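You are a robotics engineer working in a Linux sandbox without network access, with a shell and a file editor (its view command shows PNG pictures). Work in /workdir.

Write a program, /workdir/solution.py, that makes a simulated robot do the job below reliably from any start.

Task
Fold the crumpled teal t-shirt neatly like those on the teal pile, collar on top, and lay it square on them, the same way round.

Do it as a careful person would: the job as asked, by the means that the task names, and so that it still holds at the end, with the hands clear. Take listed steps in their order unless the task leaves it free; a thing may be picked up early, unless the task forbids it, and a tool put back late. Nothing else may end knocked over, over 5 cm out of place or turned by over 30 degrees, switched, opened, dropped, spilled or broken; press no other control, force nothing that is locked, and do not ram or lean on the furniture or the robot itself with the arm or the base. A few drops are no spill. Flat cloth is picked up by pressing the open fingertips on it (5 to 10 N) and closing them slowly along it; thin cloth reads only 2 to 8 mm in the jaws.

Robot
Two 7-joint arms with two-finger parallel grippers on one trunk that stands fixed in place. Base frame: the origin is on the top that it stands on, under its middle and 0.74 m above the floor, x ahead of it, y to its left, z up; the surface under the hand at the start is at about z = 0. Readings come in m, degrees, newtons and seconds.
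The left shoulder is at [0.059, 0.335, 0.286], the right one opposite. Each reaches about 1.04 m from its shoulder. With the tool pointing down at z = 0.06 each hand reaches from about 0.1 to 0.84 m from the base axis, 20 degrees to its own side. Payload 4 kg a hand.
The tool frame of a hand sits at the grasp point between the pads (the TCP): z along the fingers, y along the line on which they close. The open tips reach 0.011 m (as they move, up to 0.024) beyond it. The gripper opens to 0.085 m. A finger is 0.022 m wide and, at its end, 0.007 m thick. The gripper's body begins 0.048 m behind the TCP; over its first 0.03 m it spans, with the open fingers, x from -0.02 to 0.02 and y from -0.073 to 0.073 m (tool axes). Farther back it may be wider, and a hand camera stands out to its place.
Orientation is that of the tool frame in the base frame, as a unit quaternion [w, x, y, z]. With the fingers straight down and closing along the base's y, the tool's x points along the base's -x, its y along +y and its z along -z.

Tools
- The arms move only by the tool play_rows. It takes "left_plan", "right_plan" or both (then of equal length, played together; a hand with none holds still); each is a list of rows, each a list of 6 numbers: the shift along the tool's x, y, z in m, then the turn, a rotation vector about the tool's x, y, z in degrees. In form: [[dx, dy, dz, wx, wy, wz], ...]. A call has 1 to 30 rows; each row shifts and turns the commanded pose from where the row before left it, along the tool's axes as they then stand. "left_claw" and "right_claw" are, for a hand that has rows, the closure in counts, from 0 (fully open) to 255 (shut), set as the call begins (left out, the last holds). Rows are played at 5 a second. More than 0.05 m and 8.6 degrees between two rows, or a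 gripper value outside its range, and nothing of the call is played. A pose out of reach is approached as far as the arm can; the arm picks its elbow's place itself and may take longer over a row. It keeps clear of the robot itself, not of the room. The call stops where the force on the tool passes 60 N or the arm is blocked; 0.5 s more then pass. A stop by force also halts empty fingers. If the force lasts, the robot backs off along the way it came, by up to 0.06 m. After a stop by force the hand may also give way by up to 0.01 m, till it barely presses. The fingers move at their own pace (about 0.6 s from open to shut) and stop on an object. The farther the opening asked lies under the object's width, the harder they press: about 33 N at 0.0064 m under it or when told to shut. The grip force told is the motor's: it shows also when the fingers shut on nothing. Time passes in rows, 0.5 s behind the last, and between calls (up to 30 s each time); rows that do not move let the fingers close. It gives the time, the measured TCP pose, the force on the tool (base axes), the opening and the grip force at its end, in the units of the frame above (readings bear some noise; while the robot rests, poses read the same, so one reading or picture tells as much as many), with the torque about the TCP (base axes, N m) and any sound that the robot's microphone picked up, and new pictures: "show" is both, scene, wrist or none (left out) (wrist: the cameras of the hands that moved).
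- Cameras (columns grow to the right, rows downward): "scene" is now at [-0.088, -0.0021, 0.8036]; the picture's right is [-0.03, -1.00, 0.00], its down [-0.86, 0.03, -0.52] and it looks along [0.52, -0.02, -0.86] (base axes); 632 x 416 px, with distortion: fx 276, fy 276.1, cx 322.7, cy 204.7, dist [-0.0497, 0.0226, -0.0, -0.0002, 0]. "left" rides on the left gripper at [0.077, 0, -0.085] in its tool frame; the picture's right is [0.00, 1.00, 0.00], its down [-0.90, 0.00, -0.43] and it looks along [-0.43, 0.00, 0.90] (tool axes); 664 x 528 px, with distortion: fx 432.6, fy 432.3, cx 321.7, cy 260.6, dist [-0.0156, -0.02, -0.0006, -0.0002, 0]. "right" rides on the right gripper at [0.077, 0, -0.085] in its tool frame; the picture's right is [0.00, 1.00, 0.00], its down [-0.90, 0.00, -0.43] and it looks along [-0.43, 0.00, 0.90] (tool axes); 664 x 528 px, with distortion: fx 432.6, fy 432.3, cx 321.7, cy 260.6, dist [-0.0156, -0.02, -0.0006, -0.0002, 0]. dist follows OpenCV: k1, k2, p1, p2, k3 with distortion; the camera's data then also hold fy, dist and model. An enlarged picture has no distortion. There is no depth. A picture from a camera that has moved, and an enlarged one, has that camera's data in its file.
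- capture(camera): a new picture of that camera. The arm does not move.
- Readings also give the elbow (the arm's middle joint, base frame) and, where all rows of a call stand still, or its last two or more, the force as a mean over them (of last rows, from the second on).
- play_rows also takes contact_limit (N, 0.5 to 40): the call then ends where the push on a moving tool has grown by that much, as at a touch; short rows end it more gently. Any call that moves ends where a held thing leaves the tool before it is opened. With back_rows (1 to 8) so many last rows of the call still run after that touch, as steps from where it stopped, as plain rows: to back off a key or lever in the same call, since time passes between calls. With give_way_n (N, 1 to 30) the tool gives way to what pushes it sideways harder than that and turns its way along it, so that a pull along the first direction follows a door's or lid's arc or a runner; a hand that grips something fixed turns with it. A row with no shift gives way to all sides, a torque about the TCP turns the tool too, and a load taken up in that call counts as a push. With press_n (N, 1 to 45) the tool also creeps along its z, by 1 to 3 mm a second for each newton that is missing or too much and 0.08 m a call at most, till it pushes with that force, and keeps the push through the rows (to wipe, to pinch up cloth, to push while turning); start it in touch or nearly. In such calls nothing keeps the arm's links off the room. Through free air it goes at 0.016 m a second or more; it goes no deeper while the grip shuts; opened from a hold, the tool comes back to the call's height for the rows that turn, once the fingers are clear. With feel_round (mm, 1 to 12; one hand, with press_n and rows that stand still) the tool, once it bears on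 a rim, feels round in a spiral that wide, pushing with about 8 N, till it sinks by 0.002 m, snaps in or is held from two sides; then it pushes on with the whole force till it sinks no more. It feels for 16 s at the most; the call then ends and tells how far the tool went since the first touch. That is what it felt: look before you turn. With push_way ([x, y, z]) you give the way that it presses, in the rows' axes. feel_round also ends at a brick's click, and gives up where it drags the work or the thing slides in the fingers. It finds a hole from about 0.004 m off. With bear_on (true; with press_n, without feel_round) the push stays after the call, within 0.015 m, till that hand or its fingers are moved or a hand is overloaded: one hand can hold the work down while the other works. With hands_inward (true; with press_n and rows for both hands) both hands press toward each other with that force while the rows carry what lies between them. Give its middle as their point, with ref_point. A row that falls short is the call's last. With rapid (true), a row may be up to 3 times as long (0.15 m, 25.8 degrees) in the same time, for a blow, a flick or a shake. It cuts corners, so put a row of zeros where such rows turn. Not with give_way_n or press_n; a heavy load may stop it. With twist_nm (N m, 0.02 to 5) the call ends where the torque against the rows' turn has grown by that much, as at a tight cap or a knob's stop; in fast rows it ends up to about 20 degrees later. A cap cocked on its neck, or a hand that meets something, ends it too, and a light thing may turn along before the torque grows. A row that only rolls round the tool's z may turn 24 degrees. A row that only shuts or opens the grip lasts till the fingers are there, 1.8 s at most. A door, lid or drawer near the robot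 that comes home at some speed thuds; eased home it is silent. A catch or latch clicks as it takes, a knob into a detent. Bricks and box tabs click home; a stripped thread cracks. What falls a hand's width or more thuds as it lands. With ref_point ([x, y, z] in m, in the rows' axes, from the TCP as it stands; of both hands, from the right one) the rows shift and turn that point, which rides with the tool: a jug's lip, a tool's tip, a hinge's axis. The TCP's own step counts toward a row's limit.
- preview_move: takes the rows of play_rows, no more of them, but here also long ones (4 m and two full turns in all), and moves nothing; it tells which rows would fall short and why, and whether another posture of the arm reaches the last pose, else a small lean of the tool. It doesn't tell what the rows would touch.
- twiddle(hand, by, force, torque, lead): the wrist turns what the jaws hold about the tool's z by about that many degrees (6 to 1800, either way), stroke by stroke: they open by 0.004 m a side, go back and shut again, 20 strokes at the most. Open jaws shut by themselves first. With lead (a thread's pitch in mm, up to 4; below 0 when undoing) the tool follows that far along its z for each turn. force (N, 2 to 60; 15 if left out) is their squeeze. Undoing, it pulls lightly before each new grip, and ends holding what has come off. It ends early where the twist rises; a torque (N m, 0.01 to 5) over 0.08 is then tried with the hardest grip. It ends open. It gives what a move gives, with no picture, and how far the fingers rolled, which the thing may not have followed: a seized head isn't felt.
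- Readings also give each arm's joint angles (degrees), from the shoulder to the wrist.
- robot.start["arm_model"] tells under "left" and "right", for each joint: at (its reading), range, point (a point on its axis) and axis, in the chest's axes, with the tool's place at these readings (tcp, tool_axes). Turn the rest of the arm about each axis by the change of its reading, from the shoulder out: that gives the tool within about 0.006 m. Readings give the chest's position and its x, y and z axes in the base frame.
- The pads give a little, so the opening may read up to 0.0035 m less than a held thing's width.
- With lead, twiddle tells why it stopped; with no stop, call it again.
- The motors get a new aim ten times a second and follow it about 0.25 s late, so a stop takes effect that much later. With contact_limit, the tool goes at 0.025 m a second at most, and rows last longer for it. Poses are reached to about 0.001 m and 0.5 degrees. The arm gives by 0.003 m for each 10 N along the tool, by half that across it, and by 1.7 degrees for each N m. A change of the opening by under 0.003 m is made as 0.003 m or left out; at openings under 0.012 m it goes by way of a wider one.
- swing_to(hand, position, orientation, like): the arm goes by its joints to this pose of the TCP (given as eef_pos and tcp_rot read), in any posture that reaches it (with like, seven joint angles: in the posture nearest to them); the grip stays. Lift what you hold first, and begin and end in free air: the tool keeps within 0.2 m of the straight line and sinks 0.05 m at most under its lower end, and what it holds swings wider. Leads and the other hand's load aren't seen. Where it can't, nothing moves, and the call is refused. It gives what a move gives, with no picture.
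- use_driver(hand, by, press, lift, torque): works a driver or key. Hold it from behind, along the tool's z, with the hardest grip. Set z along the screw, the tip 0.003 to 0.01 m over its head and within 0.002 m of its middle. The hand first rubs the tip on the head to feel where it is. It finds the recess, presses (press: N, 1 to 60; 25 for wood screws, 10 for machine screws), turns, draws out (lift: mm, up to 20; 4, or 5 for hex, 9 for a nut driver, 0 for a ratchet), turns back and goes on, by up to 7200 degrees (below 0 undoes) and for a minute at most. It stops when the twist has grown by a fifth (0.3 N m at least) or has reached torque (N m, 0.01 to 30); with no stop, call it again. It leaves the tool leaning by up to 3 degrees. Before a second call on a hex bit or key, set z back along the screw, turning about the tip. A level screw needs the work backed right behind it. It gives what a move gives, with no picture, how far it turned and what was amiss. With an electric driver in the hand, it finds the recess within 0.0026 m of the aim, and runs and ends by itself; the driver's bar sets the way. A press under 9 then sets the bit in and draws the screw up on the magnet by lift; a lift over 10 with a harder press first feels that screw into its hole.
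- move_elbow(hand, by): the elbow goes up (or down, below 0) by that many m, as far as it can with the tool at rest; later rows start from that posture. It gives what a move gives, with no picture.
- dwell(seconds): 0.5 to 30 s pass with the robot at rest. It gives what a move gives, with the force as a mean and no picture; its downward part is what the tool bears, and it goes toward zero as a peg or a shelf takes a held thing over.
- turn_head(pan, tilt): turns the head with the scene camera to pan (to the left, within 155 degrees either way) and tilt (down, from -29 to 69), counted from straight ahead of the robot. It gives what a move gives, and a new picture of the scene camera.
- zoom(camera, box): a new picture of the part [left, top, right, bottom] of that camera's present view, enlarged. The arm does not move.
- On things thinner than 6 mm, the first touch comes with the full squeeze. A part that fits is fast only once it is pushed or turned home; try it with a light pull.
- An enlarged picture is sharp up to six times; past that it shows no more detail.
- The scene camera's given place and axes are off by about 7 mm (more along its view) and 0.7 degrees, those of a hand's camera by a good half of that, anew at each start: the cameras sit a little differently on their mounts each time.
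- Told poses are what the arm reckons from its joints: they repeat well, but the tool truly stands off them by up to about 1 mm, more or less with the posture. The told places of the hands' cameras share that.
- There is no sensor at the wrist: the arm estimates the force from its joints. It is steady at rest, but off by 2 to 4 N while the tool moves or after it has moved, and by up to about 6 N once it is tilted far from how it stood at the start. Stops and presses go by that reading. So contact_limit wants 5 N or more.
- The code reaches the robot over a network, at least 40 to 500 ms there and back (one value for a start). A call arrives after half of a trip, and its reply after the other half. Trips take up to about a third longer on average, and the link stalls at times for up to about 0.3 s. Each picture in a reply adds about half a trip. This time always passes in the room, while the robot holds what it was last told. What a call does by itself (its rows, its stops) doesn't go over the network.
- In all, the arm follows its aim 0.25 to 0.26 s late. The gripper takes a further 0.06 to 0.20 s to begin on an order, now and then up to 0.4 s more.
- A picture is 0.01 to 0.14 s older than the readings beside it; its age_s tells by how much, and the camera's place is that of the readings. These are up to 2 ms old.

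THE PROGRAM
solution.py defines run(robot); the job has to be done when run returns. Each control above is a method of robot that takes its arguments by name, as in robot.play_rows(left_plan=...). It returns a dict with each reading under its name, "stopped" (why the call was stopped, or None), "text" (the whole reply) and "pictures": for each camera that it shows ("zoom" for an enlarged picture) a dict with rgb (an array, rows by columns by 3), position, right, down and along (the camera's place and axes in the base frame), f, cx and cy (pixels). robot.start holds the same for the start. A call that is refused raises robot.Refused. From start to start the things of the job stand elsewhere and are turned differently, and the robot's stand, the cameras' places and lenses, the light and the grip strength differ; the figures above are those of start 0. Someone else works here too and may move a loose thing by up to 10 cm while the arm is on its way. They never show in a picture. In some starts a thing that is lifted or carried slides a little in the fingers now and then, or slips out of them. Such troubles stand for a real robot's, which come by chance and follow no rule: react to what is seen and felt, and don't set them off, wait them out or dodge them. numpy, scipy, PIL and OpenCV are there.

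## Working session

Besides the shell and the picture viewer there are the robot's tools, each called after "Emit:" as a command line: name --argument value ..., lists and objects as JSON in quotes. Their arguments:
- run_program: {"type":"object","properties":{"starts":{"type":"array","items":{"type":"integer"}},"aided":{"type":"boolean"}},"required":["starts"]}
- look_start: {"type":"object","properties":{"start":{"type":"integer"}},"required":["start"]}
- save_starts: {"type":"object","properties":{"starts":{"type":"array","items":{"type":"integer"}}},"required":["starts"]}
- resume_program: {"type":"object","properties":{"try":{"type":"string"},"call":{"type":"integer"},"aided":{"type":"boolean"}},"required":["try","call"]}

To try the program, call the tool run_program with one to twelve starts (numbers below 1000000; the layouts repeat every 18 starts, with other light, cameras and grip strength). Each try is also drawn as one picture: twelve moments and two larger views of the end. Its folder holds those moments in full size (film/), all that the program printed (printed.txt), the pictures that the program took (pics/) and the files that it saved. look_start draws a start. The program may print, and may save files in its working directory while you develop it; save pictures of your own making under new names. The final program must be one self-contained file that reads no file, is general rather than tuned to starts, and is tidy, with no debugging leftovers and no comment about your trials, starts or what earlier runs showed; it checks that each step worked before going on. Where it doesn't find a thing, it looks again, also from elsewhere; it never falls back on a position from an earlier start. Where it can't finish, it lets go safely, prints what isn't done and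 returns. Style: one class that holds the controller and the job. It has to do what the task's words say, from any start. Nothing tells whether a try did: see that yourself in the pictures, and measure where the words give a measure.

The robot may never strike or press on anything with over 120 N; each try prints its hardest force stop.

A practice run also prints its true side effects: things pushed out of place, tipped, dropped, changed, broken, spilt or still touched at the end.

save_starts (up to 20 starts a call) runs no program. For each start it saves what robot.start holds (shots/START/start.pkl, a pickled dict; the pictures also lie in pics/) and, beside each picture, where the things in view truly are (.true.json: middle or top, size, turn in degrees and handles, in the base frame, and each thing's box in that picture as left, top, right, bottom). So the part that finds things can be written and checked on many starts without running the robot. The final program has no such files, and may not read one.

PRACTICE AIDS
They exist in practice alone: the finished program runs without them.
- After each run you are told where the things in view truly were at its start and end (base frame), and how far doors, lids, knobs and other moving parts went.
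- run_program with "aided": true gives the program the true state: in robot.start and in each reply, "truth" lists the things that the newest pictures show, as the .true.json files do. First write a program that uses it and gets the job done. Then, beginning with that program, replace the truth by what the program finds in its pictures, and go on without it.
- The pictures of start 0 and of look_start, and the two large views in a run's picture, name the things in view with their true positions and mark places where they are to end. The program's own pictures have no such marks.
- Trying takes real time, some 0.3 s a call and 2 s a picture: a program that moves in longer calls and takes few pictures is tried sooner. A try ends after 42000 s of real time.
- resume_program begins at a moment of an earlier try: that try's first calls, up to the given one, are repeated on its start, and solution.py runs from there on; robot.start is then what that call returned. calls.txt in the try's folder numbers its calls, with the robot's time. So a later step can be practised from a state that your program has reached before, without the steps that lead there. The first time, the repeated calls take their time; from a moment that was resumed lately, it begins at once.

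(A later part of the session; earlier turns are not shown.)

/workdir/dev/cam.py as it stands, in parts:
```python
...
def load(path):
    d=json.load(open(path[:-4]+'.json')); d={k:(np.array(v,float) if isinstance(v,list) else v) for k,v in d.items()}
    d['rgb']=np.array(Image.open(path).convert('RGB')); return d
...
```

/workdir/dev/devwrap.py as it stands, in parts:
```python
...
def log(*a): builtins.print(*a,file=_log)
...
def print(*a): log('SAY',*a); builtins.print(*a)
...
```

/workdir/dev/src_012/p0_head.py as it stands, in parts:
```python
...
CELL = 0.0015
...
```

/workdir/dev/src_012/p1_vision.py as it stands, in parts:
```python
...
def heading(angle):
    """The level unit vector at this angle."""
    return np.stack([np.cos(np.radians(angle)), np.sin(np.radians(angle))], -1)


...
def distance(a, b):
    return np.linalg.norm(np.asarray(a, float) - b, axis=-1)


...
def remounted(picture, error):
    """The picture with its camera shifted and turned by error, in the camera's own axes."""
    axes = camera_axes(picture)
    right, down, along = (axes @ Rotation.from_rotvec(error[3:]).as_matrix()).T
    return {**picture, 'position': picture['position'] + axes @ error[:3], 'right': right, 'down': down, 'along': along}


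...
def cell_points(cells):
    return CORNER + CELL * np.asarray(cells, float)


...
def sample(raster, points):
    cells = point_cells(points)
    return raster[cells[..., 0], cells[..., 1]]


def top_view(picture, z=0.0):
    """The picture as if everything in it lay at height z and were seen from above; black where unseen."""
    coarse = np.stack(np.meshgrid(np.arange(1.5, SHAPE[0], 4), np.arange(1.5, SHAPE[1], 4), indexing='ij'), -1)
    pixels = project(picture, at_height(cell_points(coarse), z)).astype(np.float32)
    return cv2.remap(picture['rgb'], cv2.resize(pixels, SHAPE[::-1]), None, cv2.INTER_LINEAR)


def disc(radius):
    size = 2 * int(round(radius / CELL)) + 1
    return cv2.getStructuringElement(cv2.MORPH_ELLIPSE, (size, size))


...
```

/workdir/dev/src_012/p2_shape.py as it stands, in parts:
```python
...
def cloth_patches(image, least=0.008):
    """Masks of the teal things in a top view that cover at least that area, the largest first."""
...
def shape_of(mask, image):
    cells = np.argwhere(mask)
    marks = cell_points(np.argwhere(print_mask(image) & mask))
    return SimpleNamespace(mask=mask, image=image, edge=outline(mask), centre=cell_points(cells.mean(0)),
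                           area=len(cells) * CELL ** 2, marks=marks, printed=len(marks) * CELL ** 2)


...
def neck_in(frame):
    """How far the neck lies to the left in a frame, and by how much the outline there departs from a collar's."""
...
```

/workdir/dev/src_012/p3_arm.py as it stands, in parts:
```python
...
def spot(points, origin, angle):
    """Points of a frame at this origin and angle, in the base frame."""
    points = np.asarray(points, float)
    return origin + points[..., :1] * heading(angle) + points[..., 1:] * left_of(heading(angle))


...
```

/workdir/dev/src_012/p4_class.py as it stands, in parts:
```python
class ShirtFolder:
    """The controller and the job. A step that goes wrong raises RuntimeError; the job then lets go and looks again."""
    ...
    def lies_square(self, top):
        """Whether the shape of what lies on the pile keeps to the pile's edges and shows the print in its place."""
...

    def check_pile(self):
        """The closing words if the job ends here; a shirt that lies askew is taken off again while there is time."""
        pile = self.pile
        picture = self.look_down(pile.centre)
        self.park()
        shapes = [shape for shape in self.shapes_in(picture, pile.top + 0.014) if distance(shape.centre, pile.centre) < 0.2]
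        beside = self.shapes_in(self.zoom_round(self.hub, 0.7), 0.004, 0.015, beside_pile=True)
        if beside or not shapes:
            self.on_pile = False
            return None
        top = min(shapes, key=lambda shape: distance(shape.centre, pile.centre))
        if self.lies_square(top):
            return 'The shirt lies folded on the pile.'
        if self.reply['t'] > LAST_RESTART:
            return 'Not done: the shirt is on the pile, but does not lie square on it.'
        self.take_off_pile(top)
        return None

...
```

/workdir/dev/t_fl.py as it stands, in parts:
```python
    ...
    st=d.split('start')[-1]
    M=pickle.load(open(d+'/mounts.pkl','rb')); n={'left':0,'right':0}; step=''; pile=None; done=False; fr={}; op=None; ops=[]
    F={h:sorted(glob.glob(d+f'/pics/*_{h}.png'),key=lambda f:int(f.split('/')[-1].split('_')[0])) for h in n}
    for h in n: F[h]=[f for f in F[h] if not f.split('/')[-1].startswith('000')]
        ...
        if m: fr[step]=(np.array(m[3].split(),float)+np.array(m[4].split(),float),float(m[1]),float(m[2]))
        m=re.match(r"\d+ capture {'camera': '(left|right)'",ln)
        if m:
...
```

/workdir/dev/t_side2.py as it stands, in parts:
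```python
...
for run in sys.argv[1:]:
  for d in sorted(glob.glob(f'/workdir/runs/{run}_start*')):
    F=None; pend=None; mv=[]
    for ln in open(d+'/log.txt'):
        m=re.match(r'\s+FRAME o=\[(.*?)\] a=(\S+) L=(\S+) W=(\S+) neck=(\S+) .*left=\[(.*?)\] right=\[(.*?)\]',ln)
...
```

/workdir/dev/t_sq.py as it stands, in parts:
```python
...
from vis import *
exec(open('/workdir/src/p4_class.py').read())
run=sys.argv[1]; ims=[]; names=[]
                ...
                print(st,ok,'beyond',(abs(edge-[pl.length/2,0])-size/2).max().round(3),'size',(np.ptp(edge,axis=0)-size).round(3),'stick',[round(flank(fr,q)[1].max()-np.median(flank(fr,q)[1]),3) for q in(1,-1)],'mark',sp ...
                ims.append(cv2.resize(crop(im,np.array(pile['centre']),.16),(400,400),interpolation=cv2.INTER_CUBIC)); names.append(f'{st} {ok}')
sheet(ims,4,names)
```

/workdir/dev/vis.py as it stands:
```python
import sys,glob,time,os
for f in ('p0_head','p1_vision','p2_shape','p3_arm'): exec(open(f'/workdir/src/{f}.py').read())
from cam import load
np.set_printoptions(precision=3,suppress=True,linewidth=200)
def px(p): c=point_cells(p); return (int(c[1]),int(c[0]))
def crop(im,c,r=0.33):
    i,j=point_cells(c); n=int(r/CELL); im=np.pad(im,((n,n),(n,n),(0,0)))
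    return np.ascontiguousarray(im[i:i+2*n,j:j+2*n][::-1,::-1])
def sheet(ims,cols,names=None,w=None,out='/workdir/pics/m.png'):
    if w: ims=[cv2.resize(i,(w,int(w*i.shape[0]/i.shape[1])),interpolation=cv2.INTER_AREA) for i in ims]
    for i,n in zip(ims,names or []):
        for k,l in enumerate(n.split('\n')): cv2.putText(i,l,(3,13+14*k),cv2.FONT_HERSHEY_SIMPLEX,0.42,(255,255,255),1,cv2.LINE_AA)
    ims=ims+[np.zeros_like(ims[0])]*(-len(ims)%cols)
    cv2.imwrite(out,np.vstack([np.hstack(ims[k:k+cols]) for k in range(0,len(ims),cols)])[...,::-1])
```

```bash
cd /workdir/dev; cat > t_nk.py <<'EOF'
import sys,re,glob,pickle
from vis import *
exec(open('/workdir/src/p4_class.py').read())
ims=[]; names=[]
for run in sys.argv[1:]:
  for d in sorted(glob.glob(f'/workdir/runs/{run}_start*')):
    st=d.split('start')[-1]
    M=pickle.load(open(d+'/mounts.pkl','rb')); n={'left':0,'right':0}; step=''; pile=None
    F={h:sorted(glob.glob(d+f'/pics/*_{h}.png'),key=lambda f:int(f.split('/')[-1].split('_')[0])) for h in n}
    for h in n: F[h]=[f for f in F[h] if not f.split('/')[-1].startswith('000')]
    txt=open(d+'/log.txt').read(); tr=re.findall(r"(?:SQUARE \w+|END .*?) (\{'name.*\})",txt)
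    for ln in txt.split('\n'):
        if ln.startswith('== '): step=ln[3:].strip()
        if ln.startswith('   pile {'): pile=eval(ln[8:ln.index('}')+1])
        m=re.match(r"\d+ capture {'camera': '(left|right)'",ln)
        if m:
            n[m[1]]+=1
            if step in('check_pile',) and tr:
                T=eval(tr[-1])
                p=remounted(load(F[m[1]][n[m[1]]-1]),M[m[1]]); z=pile['top']+0.014; im=top_view(p,z)
                P=min(cloth_patches(im),key=lambda q:distance(cell_points(np.argwhere(q).mean(0)),pile['centre'])); S=shape_of(P,im)
                pl=SimpleNamespace(**{k:np.array(v) for k,v in pile.items()})
                ok=ShirtFolder.lies_square(SimpleNamespace(pile=pl),S)
                edge=spot(S.edge-pl.origin,0,-pl.angle); fr=SimpleNamespace(edge=edge,length=edge[:,0].max())
                loc=lambda q:spot(np.array(q)[...,:2]-pl.origin,0,-pl.angle)
                C=loc(T['corners']); nk=loc(T['neck'])
                print(run,st,ok,'neck_in',np.round(neck_in(fr),4),'true neck',nk.round(3),'true mid',C.mean(0).round(3),'mark',spot(S.marks.mean(0)-pl.mark,0,-pl.angle).round(3),'box along',np.sort(C[:,0]).round(3),'across',np.sort(C[:,1]).round(3))
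                ims.append(cv2.resize(crop(im,np.array(pile['centre']),.16),(400,400),interpolation=cv2.INTER_CUBIC)); names.append(f'{st} {ok}')
sheet(ims[-12:],4,names[-12:])
EOF
python3 t_nk.py 011 012
```

```text
011 490 True neck_in [0.002 0.004] true neck [0.205 0.01 ] true mid [0.093 0.002] mark [ 0.003 -0.004] box along [-0.022  0.002  0.183  0.211] across [-0.089 -0.079  0.078  0.1  ]
011 490 False neck_in [0.004 0.004] true neck [0.205 0.01 ] true mid [0.093 0.002] mark [ 0.003 -0.003] box along [-0.022  0.002  0.183  0.211] across [-0.089 -0.079  0.078  0.1  ]
011 493 False neck_in [-0.02   0.007] true neck [ 0.234 -0.029] true mid [0.109 0.008] mark [ 0.032 -0.001] box along [-0.     0.023  0.203  0.211] across [-0.119 -0.083  0.091  0.142]
011 493 False neck_in [-0.022  0.006] true neck [ 0.234 -0.029] true mid [0.109 0.008] mark [ 0.033 -0.003] box along [-0.     0.023  0.203  0.211] across [-0.119 -0.083  0.091  0.142]
011 522 False neck_in [0.02  0.004] true neck [0.223 0.02 ] true mid [0.112 0.008] mark [0.012 0.02 ] box along [0.011 0.011 0.207 0.217] across [-0.086 -0.084  0.083  0.119]
011 522 False neck_in [0.022 0.004] true neck [0.223 0.02 ] true mid [0.112 0.008] mark [0.013 0.019] box along [0.011 0.011 0.207 0.217] across [-0.086 -0.084  0.083  0.119]
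011 524 False neck_in [0.058 0.007] true neck [ 0.227 -0.043] true mid [0.111 0.001] mark [ 0.012 -0.016] box along [-0.001  0.021  0.211  0.211] across [-0.114 -0.084  0.085  0.115]
011 524 False neck_in [-0.046  0.008] true neck [ 0.227 -0.043] true mid [0.111 0.001] mark [ 0.012 -0.018] box along [-0.001  0.021  0.211  0.211] across [-0.114 -0.084  0.085  0.115]
011 545 False neck_in [0.014 0.005] true neck [0.213 0.014] true mid [0.102 0.004] mark [0.008 0.007] box along [-0.003  0.004  0.194  0.214] across [-0.089 -0.086  0.08   0.11 ]
011 549 True neck_in [0.    0.003] true neck [ 0.214 -0.001] true mid [ 0.108 -0.002] mark [ 0.008 -0.002] box along [0.006 0.009 0.205 0.212] across [-0.089 -0.089  0.084  0.084]
011 564 False neck_in [-0.01   0.003] true neck [ 0.211 -0.013] true mid [ 0.1   -0.003] mark [ 0.002 -0.011] box along [0.001 0.005 0.191 0.202] across [-0.11  -0.095  0.086  0.107]
011 564 False neck_in [-0.01   0.002] true neck [ 0.211 -0.013] true mid [ 0.1   -0.003] mark [ 0.003 -0.009] box along [0.001 0.005 0.191 0.202] across [-0.11  -0.095  0.086  0.107]
011 568 True neck_in [-0.01   0.003] true neck [ 0.217 -0.01 ] true mid [ 0.108 -0.002] mark [0.011 0.006] box along [-0.001  0.005  0.209  0.22 ] across [-0.099 -0.072  0.076  0.089]
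011 579 False neck_in [0.002 0.003] true neck [0.223 0.002] true mid [0.113 0.009] mark [0.016 0.003] box along [0.007 0.018 0.209 0.217] across [-0.091 -0.087  0.089  0.128]
012 596 True neck_in [0.    0.003] true neck [ 0.205 -0.007] true mid [ 0.099 -0.009] mark [0.001 0.005] box along [-0.002 -0.002  0.19   0.209] across [-0.105 -0.082  0.075  0.078]
012 598 False neck_in [0.026 0.007] true neck [0.211 0.03 ] true mid [0.099 0.009] mark [0.009 0.015] box along [-0.021  0.006  0.195  0.216] across [-0.075 -0.068  0.071  0.11 ]
012 600 True neck_in [-0.004  0.003] true neck [ 0.214 -0.005] true mid [ 0.102 -0.004] mark [0.007 0.002] box along [-0.008 -0.002  0.208  0.211] across [-0.093 -0.082  0.074  0.086]
012 601 True neck_in [-0.004  0.003] true neck [ 0.22  -0.003] true mid [0.11  0.001] mark [0.014 0.008] box along [0.001 0.004 0.216 0.219] across [-0.081 -0.077  0.08   0.083]
012 603 True neck_in [-0.002  0.006] true neck [ 0.202 -0.029] true mid [ 0.096 -0.013] mark [-0.01  -0.015] box along [-0.009 -0.007  0.193  0.209] across [-0.099 -0.084  0.053  0.077]
012 612 True neck_in [-0.014  0.002] true neck [ 0.213 -0.012] true mid [ 0.109 -0.009] mark [ 0.007 -0.014] box along [0.005 0.006 0.21  0.214] across [-0.101 -0.086  0.073  0.079]
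012 615 True neck_in [0.008 0.003] true neck [0.215 0.006] true mid [ 0.104 -0.001] mark [0.004 0.015] box along [-0.003  0.005  0.204  0.209] across [-0.085 -0.078  0.073  0.085]
012 617 True neck_in [0.    0.002] true neck [ 0.219 -0.001] true mid [0.109 0.003] mark [0.009 0.005] box along [0.002 0.003 0.214 0.216] across [-0.083 -0.077  0.085  0.086]
012 622 True neck_in [0.012 0.004] true neck [0.216 0.012] true mid [0.108 0.007] mark [0.012 0.006] box along [0.002 0.008 0.205 0.218] across [-0.081 -0.067  0.078  0.1  ]
012 629 True neck_in [-0.004  0.004] true neck [ 0.204 -0.017] true mid [ 0.093 -0.003] mark [-0.01  -0.001] box along [-0.013 -0.008  0.194  0.199] across [-0.095 -0.07   0.07   0.081]
```

View /workdir/pics/m.png

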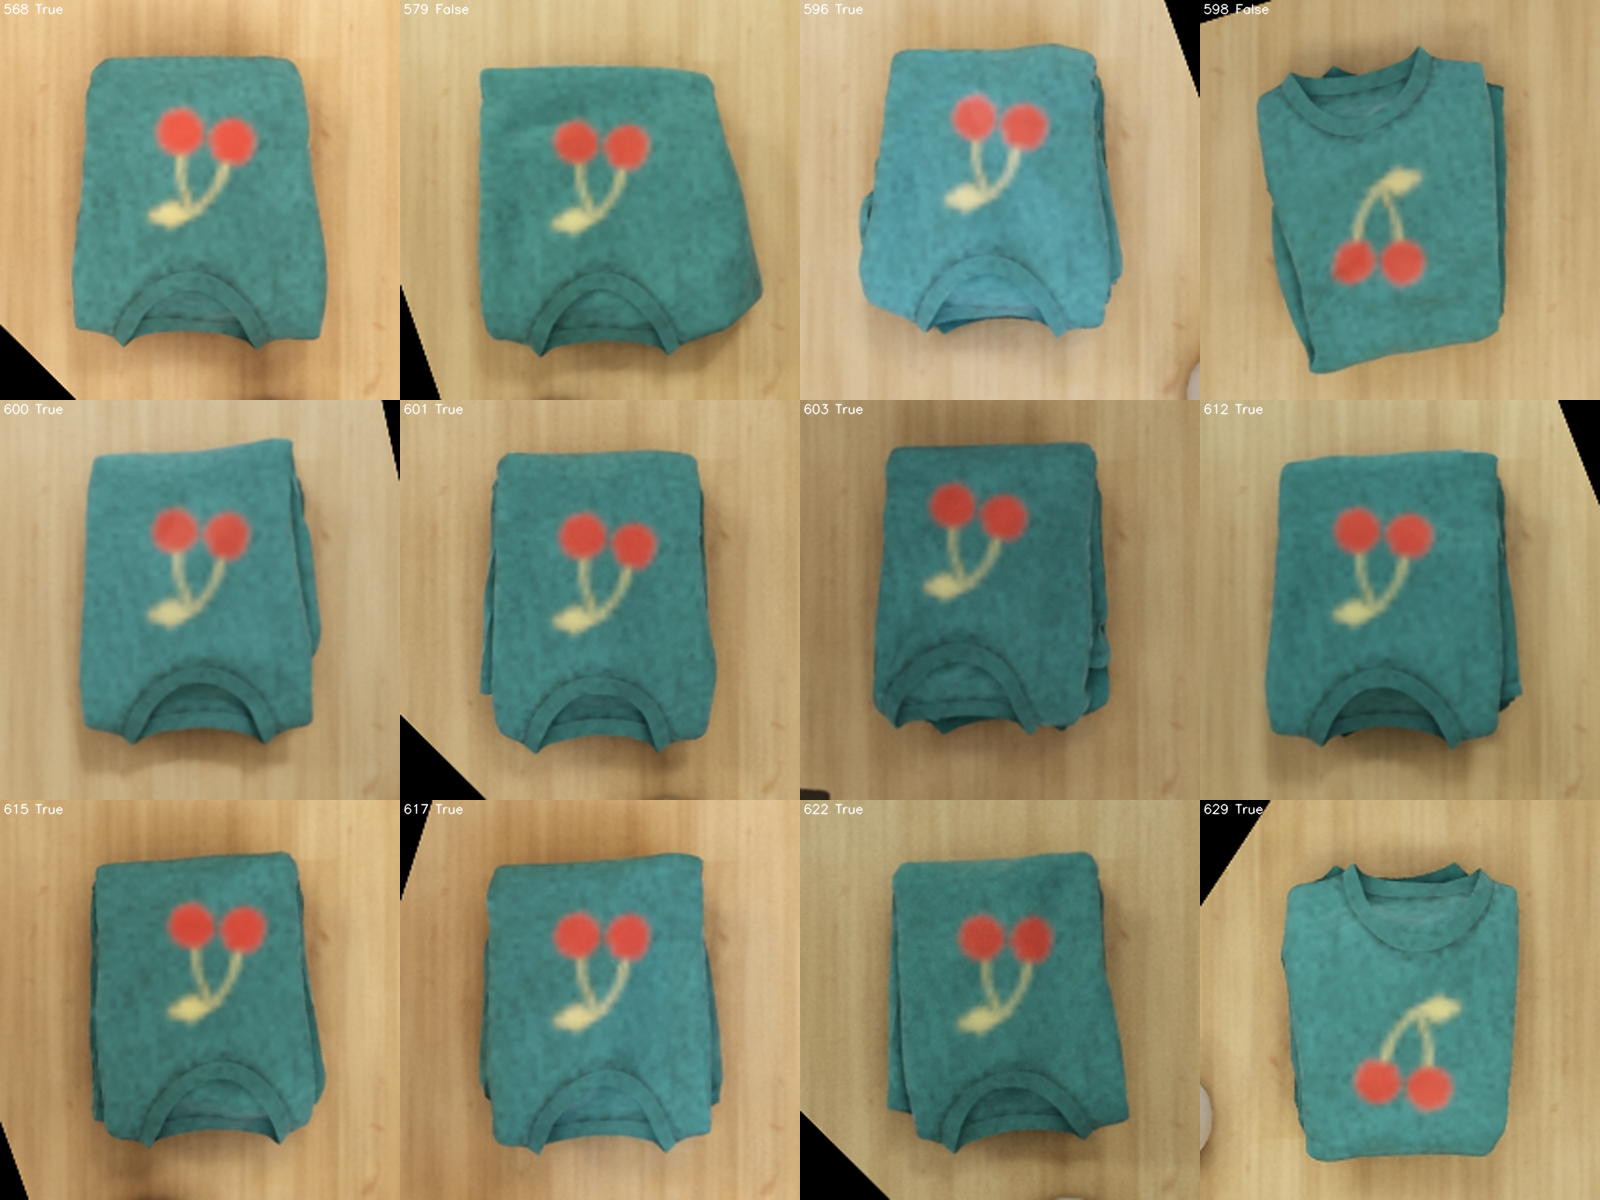

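```bash
cd /workdir/dev; cat > t_nk.py <<'EOF'
import sys,re,glob,pickle
from vis import *
exec(open('/workdir/src/p4_class.py').read())
def seams(image,origin,angle,along,across):
    grid=np.stack(np.meshgrid(np.arange(*along,CELL),np.arange(*across,CELL),indexing='ij'),-1)
    shade=np.log(image[...,1:].sum(-1,dtype=np.float32)+4)
    dark=cv2.morphologyEx(cv2.GaussianBlur(shade,(0,0),0.7),cv2.MORPH_BLACKHAT,disc(0.004))
    return sample(cv2.GaussianBlur(np.minimum(dark,0.15),(0,0),1.5),spot(grid,origin,angle))
ims=[]; names=[]
for run in sys.argv[1:]:
  for d in sorted(glob.glob(f'/workdir/runs/{run}_start*')):
    st=d.split('start')[-1]
    M=pickle.load(open(d+'/mounts.pkl','rb')); n={'left':0,'right':0}; step=''; pile=None
    F={h:sorted(glob.glob(d+f'/pics/*_{h}.png'),key=lambda f:int(f.split('/')[-1].split('_')[0])) for h in n}
    for h in n: F[h]=[f for f in F[h] if not f.split('/')[-1].startswith('000')]
    txt=open(d+'/log.txt').read(); tr=re.findall(r"(?:SQUARE \w+|END .*?) (\{'name.*\})",txt); done=False
    for ln in txt.split('\n'):
        if ln.startswith('== '): step=ln[3:].strip()
        if ln.startswith('   pile {'): pile=eval(ln[8:ln.index('}')+1]); pp=last
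        m=re.match(r"\d+ capture {'camera': '(left|right)'",ln)
        if m:
            n[m[1]]+=1; last=(F[m[1]][n[m[1]]-1],M[m[1]])
            if step in('check_pile',) and tr and not done:
                done=True; T=eval(tr[-1]); pl=SimpleNamespace(**{k:np.array(v) for k,v in pile.items()})
                im=top_view(remounted(load(last[0]),last[1]),pile['top']+0.014); im0=top_view(remounted(load(pp[0]),pp[1]),pile['top']-0.008)
                L=pl.length; R=0.045
                a=seams(im0,pl.origin,pl.angle,(L-0.075,L-0.025),(-0.06,0.06)); b=seams(im,pl.origin,pl.angle,(L-0.075-R,L-0.025+R),(-0.06-R,0.06+R))
                sc=cv2.matchTemplate(b,a,cv2.TM_CCOEFF_NORMED); k=np.array(np.unravel_index(sc.argmax(),sc.shape))*CELL-R
                loc=lambda q:spot(np.array(q)[...,:2]-pl.origin,0,-pl.angle)
                nk=loc(T['neck'])
                print(run,st,'match',k.round(3),round(float(sc.max()),2),'true neck',(nk-[L,0]).round(3),'diff',(k-nk+[L,0]).round(3))
                v=np.zeros((b.shape[0]+a.shape[0]+4,b.shape[1]),np.float32); v[:b.shape[0]]=b; v[-a.shape[0]:,30:30+a.shape[1]]=a
                ims.append(cv2.resize(np.repeat((v*2500).clip(0,255).astype(np.uint8)[...,None],3,-1),(400,400))); names.append(f'{st}')
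sheet(ims[-12:],4,names[-12:])
EOF
python3 t_nk.py 010 011 012
```

```text
010 432 match [ 0.02 -0.01] 0.41 true neck [ 0.004 -0.007] diff [ 0.016 -0.004]
010 435 match [ 0.024 -0.004] 0.38 true neck [0.002 0.007] diff [ 0.022 -0.011]
010 439 match [ 0.034 -0.013] 0.39 true neck [-0.002 -0.01 ] diff [ 0.037 -0.004]
010 442 match [ 0.005 -0.012] 0.55 true neck [-0.007 -0.01 ] diff [ 0.012 -0.002]
010 451 match [ 0.039 -0.008] 0.49 true neck [ 0.004 -0.002] diff [ 0.035 -0.005]
010 456 match [0.03 0.  ] 0.39 true neck [-0.01   0.002] diff [ 0.04  -0.002]
010 458 match [0.012 0.006] 0.4 true neck [-0.001  0.014] diff [ 0.013 -0.008]
010 462 match [ 0.033 -0.013] 0.42 true neck [-0.008 -0.008] diff [ 0.041 -0.006]
010 482 match [0.038 0.02 ] 0.42 true neck [-0.     0.022] diff [ 0.038 -0.002]
010 484 match [ 0.039 -0.021] 0.51 true neck [ 0.002 -0.018] diff [ 0.037 -0.003]
011 490 match [0.008 0.02 ] 0.3 true neck [-0.015  0.01 ] diff [0.022 0.009]
011 493 match [ 0.024 -0.027] 0.55 true neck [ 0.013 -0.029] diff [0.011 0.002]
011 522 match [0.012 0.024] 0.47 true neck [0.002 0.02 ] diff [0.01  0.004]
011 524 match [ 0.012 -0.038] 0.45 true neck [ 0.006 -0.043] diff [0.006 0.006]
011 545 match [0.003 0.015] 0.48 true neck [-0.006  0.014] diff [0.009 0.001]
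011 549 match [ 0.006 -0.009] 0.48 true neck [-0.006 -0.001] diff [ 0.012 -0.008]
011 564 match [ 0.003 -0.015] 0.51 true neck [-0.009 -0.013] diff [ 0.012 -0.002]
011 568 match [ 0.011 -0.013] 0.39 true neck [-0.005 -0.01 ] diff [ 0.016 -0.003]
011 579 match [ 0.015 -0.001] 0.56 true neck [0.003 0.002] diff [ 0.012 -0.004]
012 596 match [ 0.    -0.013] 0.58 true neck [-0.016 -0.007] diff [ 0.016 -0.007]
012 598 match [0.015 0.021] 0.3 true neck [-0.01  0.03] diff [ 0.025 -0.009]
012 600 match [ 0.016 -0.016] 0.4 true neck [-0.007 -0.005] diff [ 0.024 -0.012]
012 601 match [ 0.027 -0.016] 0.37 true neck [-0.001 -0.003] diff [ 0.028 -0.014]
012 603 match [-0.01  -0.036] 0.52 true neck [-0.018 -0.029] diff [ 0.007 -0.007]
012 612 match [ 0.045 -0.008] 0.34 true neck [-0.011 -0.012] diff [0.056 0.004]
012 615 match [0.006 0.012] 0.6 true neck [-0.006  0.006] diff [0.012 0.006]
012 617 match [0.011 0.   ] 0.56 true neck [-0.001 -0.001] diff [0.011 0.001]
012 622 match [-0.034  0.03 ] 0.34 true neck [-0.005  0.012] diff [-0.03   0.018]
012 629 match [-0.01  -0.019] 0.56 true neck [-0.017 -0.017] diff [ 0.007 -0.003]
```

View /workdir/pics/m.png

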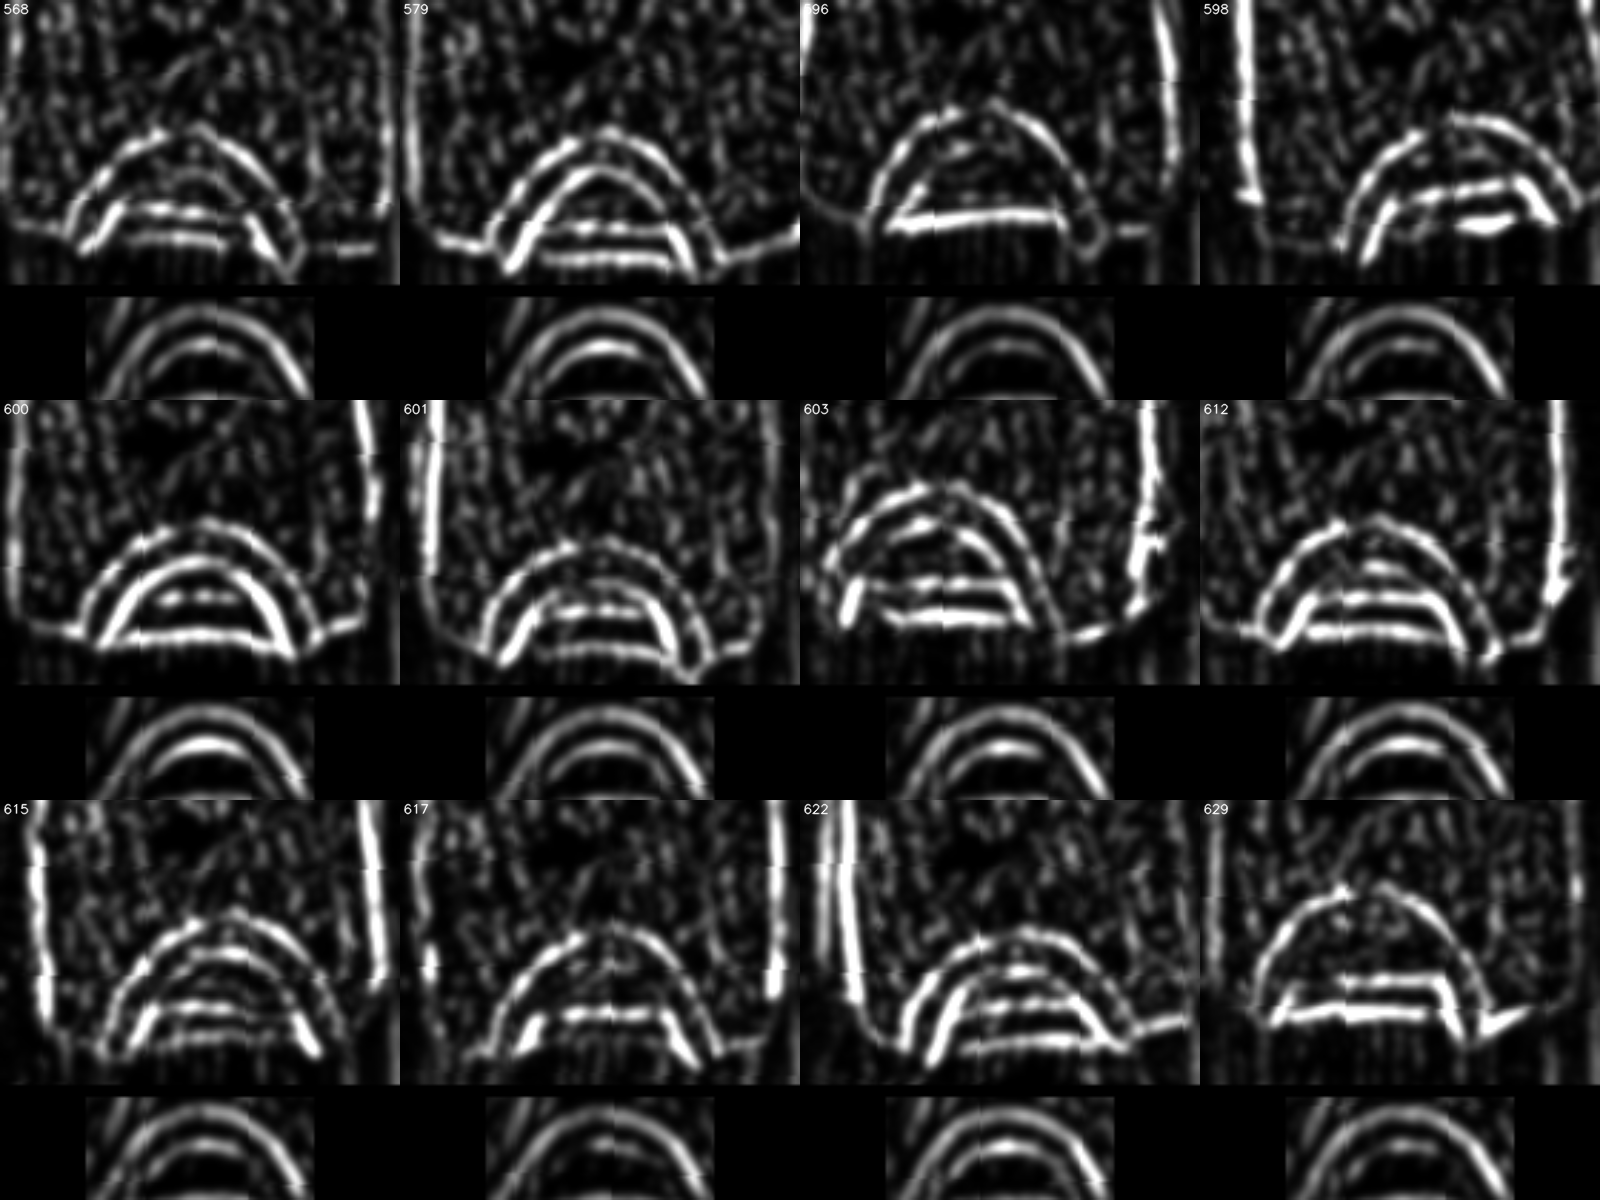

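```bash
cd /workdir/dev; python3 - <<'EOF'
s=open('t_nk.py').read()
a=s.index("                L=pl.length; R=0.045"); b=s.index("sheet(ims")
s=s[:a]+'''                L=pl.length; out=[]
                for A,B in ((0.056,0.064),(0.062,0.064),(0.068,0.066),(0.075,0.068)):
                    shade=cv2.GaussianBlur(np.log(im[...,1:].sum(-1,dtype=np.float32)+4),(0,0),0.7)
                    dark=cv2.GaussianBlur(np.minimum(cv2.morphologyEx(shade,cv2.MORPH_BLACKHAT,disc(0.004)),0.08),(0,0),1.5)
                    arc=(heading(np.arange(115,246,3))+[1,0])*[A,B]
                    grid=np.stack(np.meshgrid(np.arange(L-0.11,L-0.03,CELL),np.arange(-0.05,0.05,CELL)),-1).reshape(-1,2)
                    sc=sample(dark,spot(grid[:,None]+arc,pl.origin,pl.angle)).mean(1); k=grid[sc.argmax()]-[L,0]
                    nk=spot(np.array(T['neck'])[:2]-pl.origin,0,-pl.angle)-[L,0]
                    out.append(f'{(k-nk).round(3)} {sc.max():.3f}/{np.median(sc):.3f}')
                print(run,st,nk.round(3),*out)
'''
open('t_nk2.py','w').write(s)
EOF
python3 t_nk2.py 010 011 012
```

```text
010 432 [ 0.004 -0.007] [-0.045 -0.001] 0.036/0.016 [-0.046 -0.001] 0.041/0.016 [-0.046 -0.001] 0.040/0.016 [-0.048 -0.003] 0.040/0.016
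010 435 [0.002 0.007] [-0.049  0.002] 0.045/0.016 [-0.051  0.002] 0.048/0.016 [-0.051  0.002] 0.049/0.017 [-0.051  0.002] 0.048/0.017
010 439 [-0.002 -0.01 ] [-0.031 -0.012] 0.043/0.016 [-0.046  0.   ] 0.045/0.016 [-0.048  0.   ] 0.044/0.016 [-0.048  0.   ] 0.045/0.016
010 442 [-0.007 -0.01 ] [-0.052  0.001] 0.040/0.020 [-0.053  0.001] 0.043/0.021 [-0.053  0.001] 0.043/0.021 [-0.053  0.001] 0.043/0.021
010 451 [ 0.004 -0.002] [-0.035 -0.015] 0.045/0.016 [-0.035 -0.013] 0.048/0.016 [-0.048 -0.003] 0.047/0.017 [-0.048 -0.003] 0.048/0.017
010 456 [-0.01   0.002] [-0.046  0.002] 0.045/0.016 [-0.048  0.002] 0.049/0.016 [-0.048  0.002] 0.049/0.017 [-0.048  0.002] 0.049/0.017
010 458 [-0.001  0.014] [-0.034 -0.016] 0.042/0.018 [-0.036 -0.016] 0.045/0.019 [-0.037 -0.016] 0.047/0.019 [-0.037 -0.016] 0.046/0.019
010 462 [-0.008 -0.008] [-0.031 -0.014] 0.044/0.019 [-0.031 -0.014] 0.047/0.019 [-0.033 -0.014] 0.046/0.019 [-0.033 -0.014] 0.046/0.020
010 482 [-0.     0.022] [-0.05   0.002] 0.049/0.018 [-0.05  0.  ] 0.052/0.018 [-0.051  0.   ] 0.052/0.018 [-0.051  0.002] 0.052/0.019
010 484 [ 0.002 -0.018] [-0.049  0.001] 0.041/0.018 [-0.049  0.001] 0.044/0.018 [-0.05   0.001] 0.044/0.018 [-0.05   0.001] 0.044/0.019
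011 490 [-0.015  0.01 ] [-0.047 -0.   ] 0.046/0.020 [-0.049 -0.   ] 0.049/0.020 [-0.049 -0.   ] 0.050/0.020 [-0.049 -0.   ] 0.050/0.020
011 493 [ 0.013 -0.029] [-0.053  0.006] 0.041/0.015 [-0.053  0.003] 0.044/0.015 [-0.054  0.004] 0.044/0.015 [-0.054  0.004] 0.043/0.015
011 522 [0.002 0.02 ] [-0.053  0.009] 0.037/0.016 [-0.053  0.008] 0.038/0.016 [-0.053  0.006] 0.038/0.016 [-0.055  0.008] 0.038/0.016
011 524 [ 0.006 -0.043] [-0.062  0.017] 0.036/0.015 [-0.062  0.016] 0.036/0.015 [-0.061  0.013] 0.037/0.015 [-0.062  0.014] 0.037/0.015
011 545 [-0.006  0.014] [-0.053  0.007] 0.038/0.019 [-0.053  0.004] 0.042/0.019 [-0.052  0.002] 0.043/0.019 [-0.053  0.002] 0.043/0.019
011 549 [-0.006 -0.001] [-0.037 -0.016] 0.043/0.019 [-0.037 -0.015] 0.045/0.019 [-0.037 -0.016] 0.044/0.020 [-0.037 -0.015] 0.044/0.020
011 564 [-0.009 -0.013] [-0.036 -0.012] 0.045/0.020 [-0.036 -0.01 ] 0.048/0.020 [-0.051  0.   ] 0.048/0.021 [-0.051  0.   ] 0.048/0.021
011 568 [-0.005 -0.01 ] [-0.046  0.002] 0.037/0.017 [-0.046 -0.001] 0.041/0.017 [-0.046  0.001] 0.042/0.017 [-0.048 -0.001] 0.043/0.017
011 579 [0.003 0.002] [-0.043  0.018] 0.035/0.016 [-0.055  0.003] 0.036/0.016 [-0.053  0.002] 0.036/0.016 [-0.041  0.015] 0.036/0.016
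012 596 [-0.016 -0.007] [-0.047 -0.009] 0.033/0.015 [-0.047 -0.004] 0.037/0.015 [-0.047 -0.004] 0.037/0.015 [-0.047 -0.004] 0.036/0.015
012 598 [-0.01  0.03] [-0.047  0.004] 0.045/0.017 [-0.049  0.004] 0.049/0.017 [-0.049  0.004] 0.049/0.017 [-0.05   0.004] 0.047/0.017
012 600 [-0.007 -0.005] [-0.032 -0.009] 0.046/0.016 [-0.034 -0.008] 0.048/0.016 [-0.05   0.003] 0.049/0.016 [-0.05   0.003] 0.049/0.017
012 601 [-0.001 -0.003] [-0.046 -0.001] 0.039/0.017 [-0.046 -0.001] 0.044/0.017 [-0.046 -0.001] 0.044/0.017 [-0.047 -0.001] 0.043/0.017
012 603 [-0.018 -0.029] [-0.056 -0.003] 0.039/0.021 [-0.056 -0.006] 0.044/0.021 [-0.058 -0.003] 0.044/0.021 [-0.058 -0.003] 0.043/0.021
012 612 [-0.011 -0.012] [-0.045 -0.005] 0.039/0.017 [-0.045 -0.004] 0.044/0.017 [-0.046 -0.004] 0.044/0.018 [-0.046 -0.004] 0.045/0.018
012 615 [-0.006  0.006] [-0.055  0.013] 0.040/0.019 [-0.055  0.01 ] 0.042/0.019 [-0.053  0.009] 0.042/0.019 [-0.053  0.007] 0.042/0.019
012 617 [-0.001 -0.001] [-0.054  0.013] 0.036/0.016 [-0.054  0.01 ] 0.038/0.016 [-0.054  0.008] 0.038/0.016 [-0.054  0.008] 0.038/0.016
012 622 [-0.005  0.012] [-0.047 -0.002] 0.045/0.019 [-0.047 -0.002] 0.049/0.019 [-0.048 -0.002] 0.050/0.020 [-0.048 -0.002] 0.051/0.020
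012 629 [-0.017 -0.017] [-0.015  0.015] 0.041/0.018 [-0.055 -0.002] 0.044/0.019 [-0.057 -0.002] 0.044/0.019 [-0.057 -0.002] 0.044/0.019
```

```bash
cd /workdir/dev; python3 - <<'EOF'
s=open('t_nk2.py').read()
s=s.replace("for A,B in ((0.056,0.064),(0.062,0.064),(0.068,0.066),(0.075,0.068)):","for A,B,Q in ((0.046,2.2,0),(0.046,2.2,1),(0.05,2.0,1),(0.05,2.4,1)):")
s=s.replace("arc=(heading(np.arange(115,246,3))+[1,0])*[A,B]","y=np.linspace(-1,1,41); arc=np.c_[A*abs(y)**B,0.058*y]")
s=s.replace("sc=sample(dark,spot(grid[:,None]+arc,pl.origin,pl.angle)).mean(1);","f=lambda a:np.sqrt(sample(dark,spot(grid[:,None]+a,pl.origin,pl.angle))).mean(1); sc=f(arc)-Q*f(arc*1.15-[0.012,0]);")
open('t_nk3.py','w').write(s)
EOF
python3 t_nk3.py 010 011 012
```

```text
010 432 [ 0.004 -0.007] [-0.051 -0.001] 0.220/0.120 [-0.051 -0.001] 0.134/0.002 [-0.052 -0.003] 0.128/0.002 [-0.051 -0.001] 0.126/0.003
010 435 [0.002 0.007] [-0.054  0.002] 0.218/0.117 [-0.054  0.002] 0.132/0.004 [-0.057  0.002] 0.110/0.003 [-0.054  0.002] 0.119/0.003
010 439 [-0.002 -0.01 ] [-0.051  0.   ] 0.215/0.117 [-0.051  0.   ] 0.137/0.005 [-0.052 -0.001] 0.118/0.004 [-0.051  0.   ] 0.125/0.004
010 442 [-0.007 -0.01 ] [-0.056 -0.001] 0.216/0.134 [-0.056 -0.001] 0.135/0.006 [-0.059 -0.001] 0.119/0.005 [-0.056 -0.001] 0.127/0.005
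010 451 [ 0.004 -0.002] [-0.053 -0.003] 0.208/0.121 [-0.053 -0.003] 0.125/0.005 [-0.054 -0.003] 0.109/0.004 [-0.053 -0.003] 0.112/0.004
010 456 [-0.01   0.002] [-0.052  0.003] 0.215/0.116 [-0.052  0.003] 0.141/0.005 [-0.054  0.003] 0.122/0.005 [-0.051  0.003] 0.126/0.004
010 458 [-0.001  0.014] [-0.055 -0.007] 0.225/0.131 [-0.054 -0.007] 0.127/0.005 [-0.057 -0.007] 0.127/0.005 [-0.055 -0.006] 0.120/0.005
010 462 [-0.008 -0.008] [-0.049 -0.002] 0.220/0.130 [-0.049 -0.002] 0.132/0.004 [-0.051 -0.002] 0.120/0.003 [-0.049 -0.002] 0.122/0.004
010 482 [-0.     0.022] [-0.054  0.   ] 0.222/0.127 [-0.053  0.   ] 0.129/0.005 [-0.056  0.   ] 0.112/0.004 [-0.053  0.   ] 0.118/0.004
010 484 [ 0.002 -0.018] [-0.053  0.001] 0.215/0.128 [-0.053  0.001] 0.124/0.002 [-0.056  0.001] 0.113/0.001 [-0.053  0.001] 0.114/0.001
011 490 [-0.015  0.01 ] [-0.052 -0.   ] 0.201/0.131 [-0.052 -0.   ] 0.106/0.007 [-0.047 -0.011] 0.083/0.006 [-0.052 -0.002] 0.093/0.007
011 493 [ 0.013 -0.029] [-0.056  0.004] 0.210/0.115 [-0.056  0.004] 0.119/0.005 [-0.057  0.004] 0.108/0.003 [-0.056  0.004] 0.115/0.004
011 522 [0.002 0.02 ] [-0.056  0.005] 0.218/0.118 [-0.056  0.005] 0.131/0.003 [-0.058  0.005] 0.129/0.003 [-0.056  0.005] 0.129/0.003
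011 524 [ 0.006 -0.043] [-0.062  0.008] 0.196/0.113 [-0.062  0.008] 0.114/0.002 [-0.065  0.008] 0.112/0.002 [-0.062  0.008] 0.111/0.001
011 545 [-0.006  0.014] [-0.056  0.002] 0.228/0.127 [-0.056  0.002] 0.144/0.004 [-0.059  0.002] 0.135/0.003 [-0.056  0.002] 0.136/0.003
011 549 [-0.006 -0.001] [-0.055 -0.004] 0.217/0.129 [-0.055 -0.006] 0.134/0.006 [-0.056 -0.006] 0.131/0.005 [-0.055 -0.006] 0.132/0.005
011 564 [-0.009 -0.013] [-0.056  0.   ] 0.227/0.131 [-0.056  0.   ] 0.139/0.004 [-0.057  0.   ] 0.126/0.004 [-0.056  0.   ] 0.130/0.004
011 568 [-0.005 -0.01 ] [-0.051  0.001] 0.219/0.121 [-0.051 -0.001] 0.137/0.004 [-0.052 -0.001] 0.129/0.004 [-0.051 -0.001] 0.129/0.004
011 579 [0.003 0.002] [-0.056 -0.001] 0.223/0.116 [-0.055 -0.003] 0.144/0.004 [-0.058 -0.003] 0.149/0.005 [-0.055 -0.003] 0.142/0.004
012 596 [-0.016 -0.007] [-0.05  -0.004] 0.211/0.108 [-0.05  -0.004] 0.135/0.003 [-0.053 -0.006] 0.137/0.004 [-0.05  -0.006] 0.138/0.004
012 598 [-0.01  0.03] [-0.052  0.004] 0.210/0.116 [-0.053  0.004] 0.124/0.004 [-0.055  0.003] 0.106/0.004 [-0.052  0.003] 0.112/0.003
012 600 [-0.007 -0.005] [-0.031  0.003] 0.216/0.112 [-0.053  0.003] 0.145/0.005 [-0.055  0.003] 0.123/0.005 [-0.053  0.003] 0.133/0.005
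012 601 [-0.001 -0.003] [-0.05  -0.001] 0.211/0.121 [-0.049 -0.002] 0.129/0.004 [-0.052 -0.002] 0.119/0.004 [-0.049 -0.002] 0.124/0.003
012 603 [-0.018 -0.029] [-0.061 -0.006] 0.223/0.134 [-0.059 -0.004] 0.124/0.005 [-0.062 -0.004] 0.118/0.004 [-0.059 -0.004] 0.123/0.005
012 612 [-0.011 -0.012] [-0.049 -0.005] 0.227/0.120 [-0.049 -0.005] 0.152/0.006 [-0.051 -0.005] 0.142/0.006 [-0.049 -0.005] 0.145/0.005
012 615 [-0.006  0.006] [-0.058  0.007] 0.223/0.127 [-0.058  0.007] 0.134/0.004 [-0.059  0.007] 0.132/0.004 [-0.056  0.007] 0.133/0.004
012 617 [-0.001 -0.001] [-0.055  0.004] 0.212/0.117 [-0.054  0.004] 0.130/0.004 [-0.057  0.004] 0.134/0.004 [-0.054  0.004] 0.134/0.004
012 622 [-0.005  0.012] [-0.051 -0.002] 0.219/0.124 [-0.051 -0.003] 0.137/0.005 [-0.053 -0.003] 0.121/0.004 [-0.05  -0.003] 0.129/0.005
012 629 [-0.017 -0.017] [-0.06  -0.002] 0.226/0.125 [-0.06  -0.002] 0.132/0.006 [-0.061 -0.002] 0.123/0.005 [-0.06  -0.002] 0.124/0.005
```

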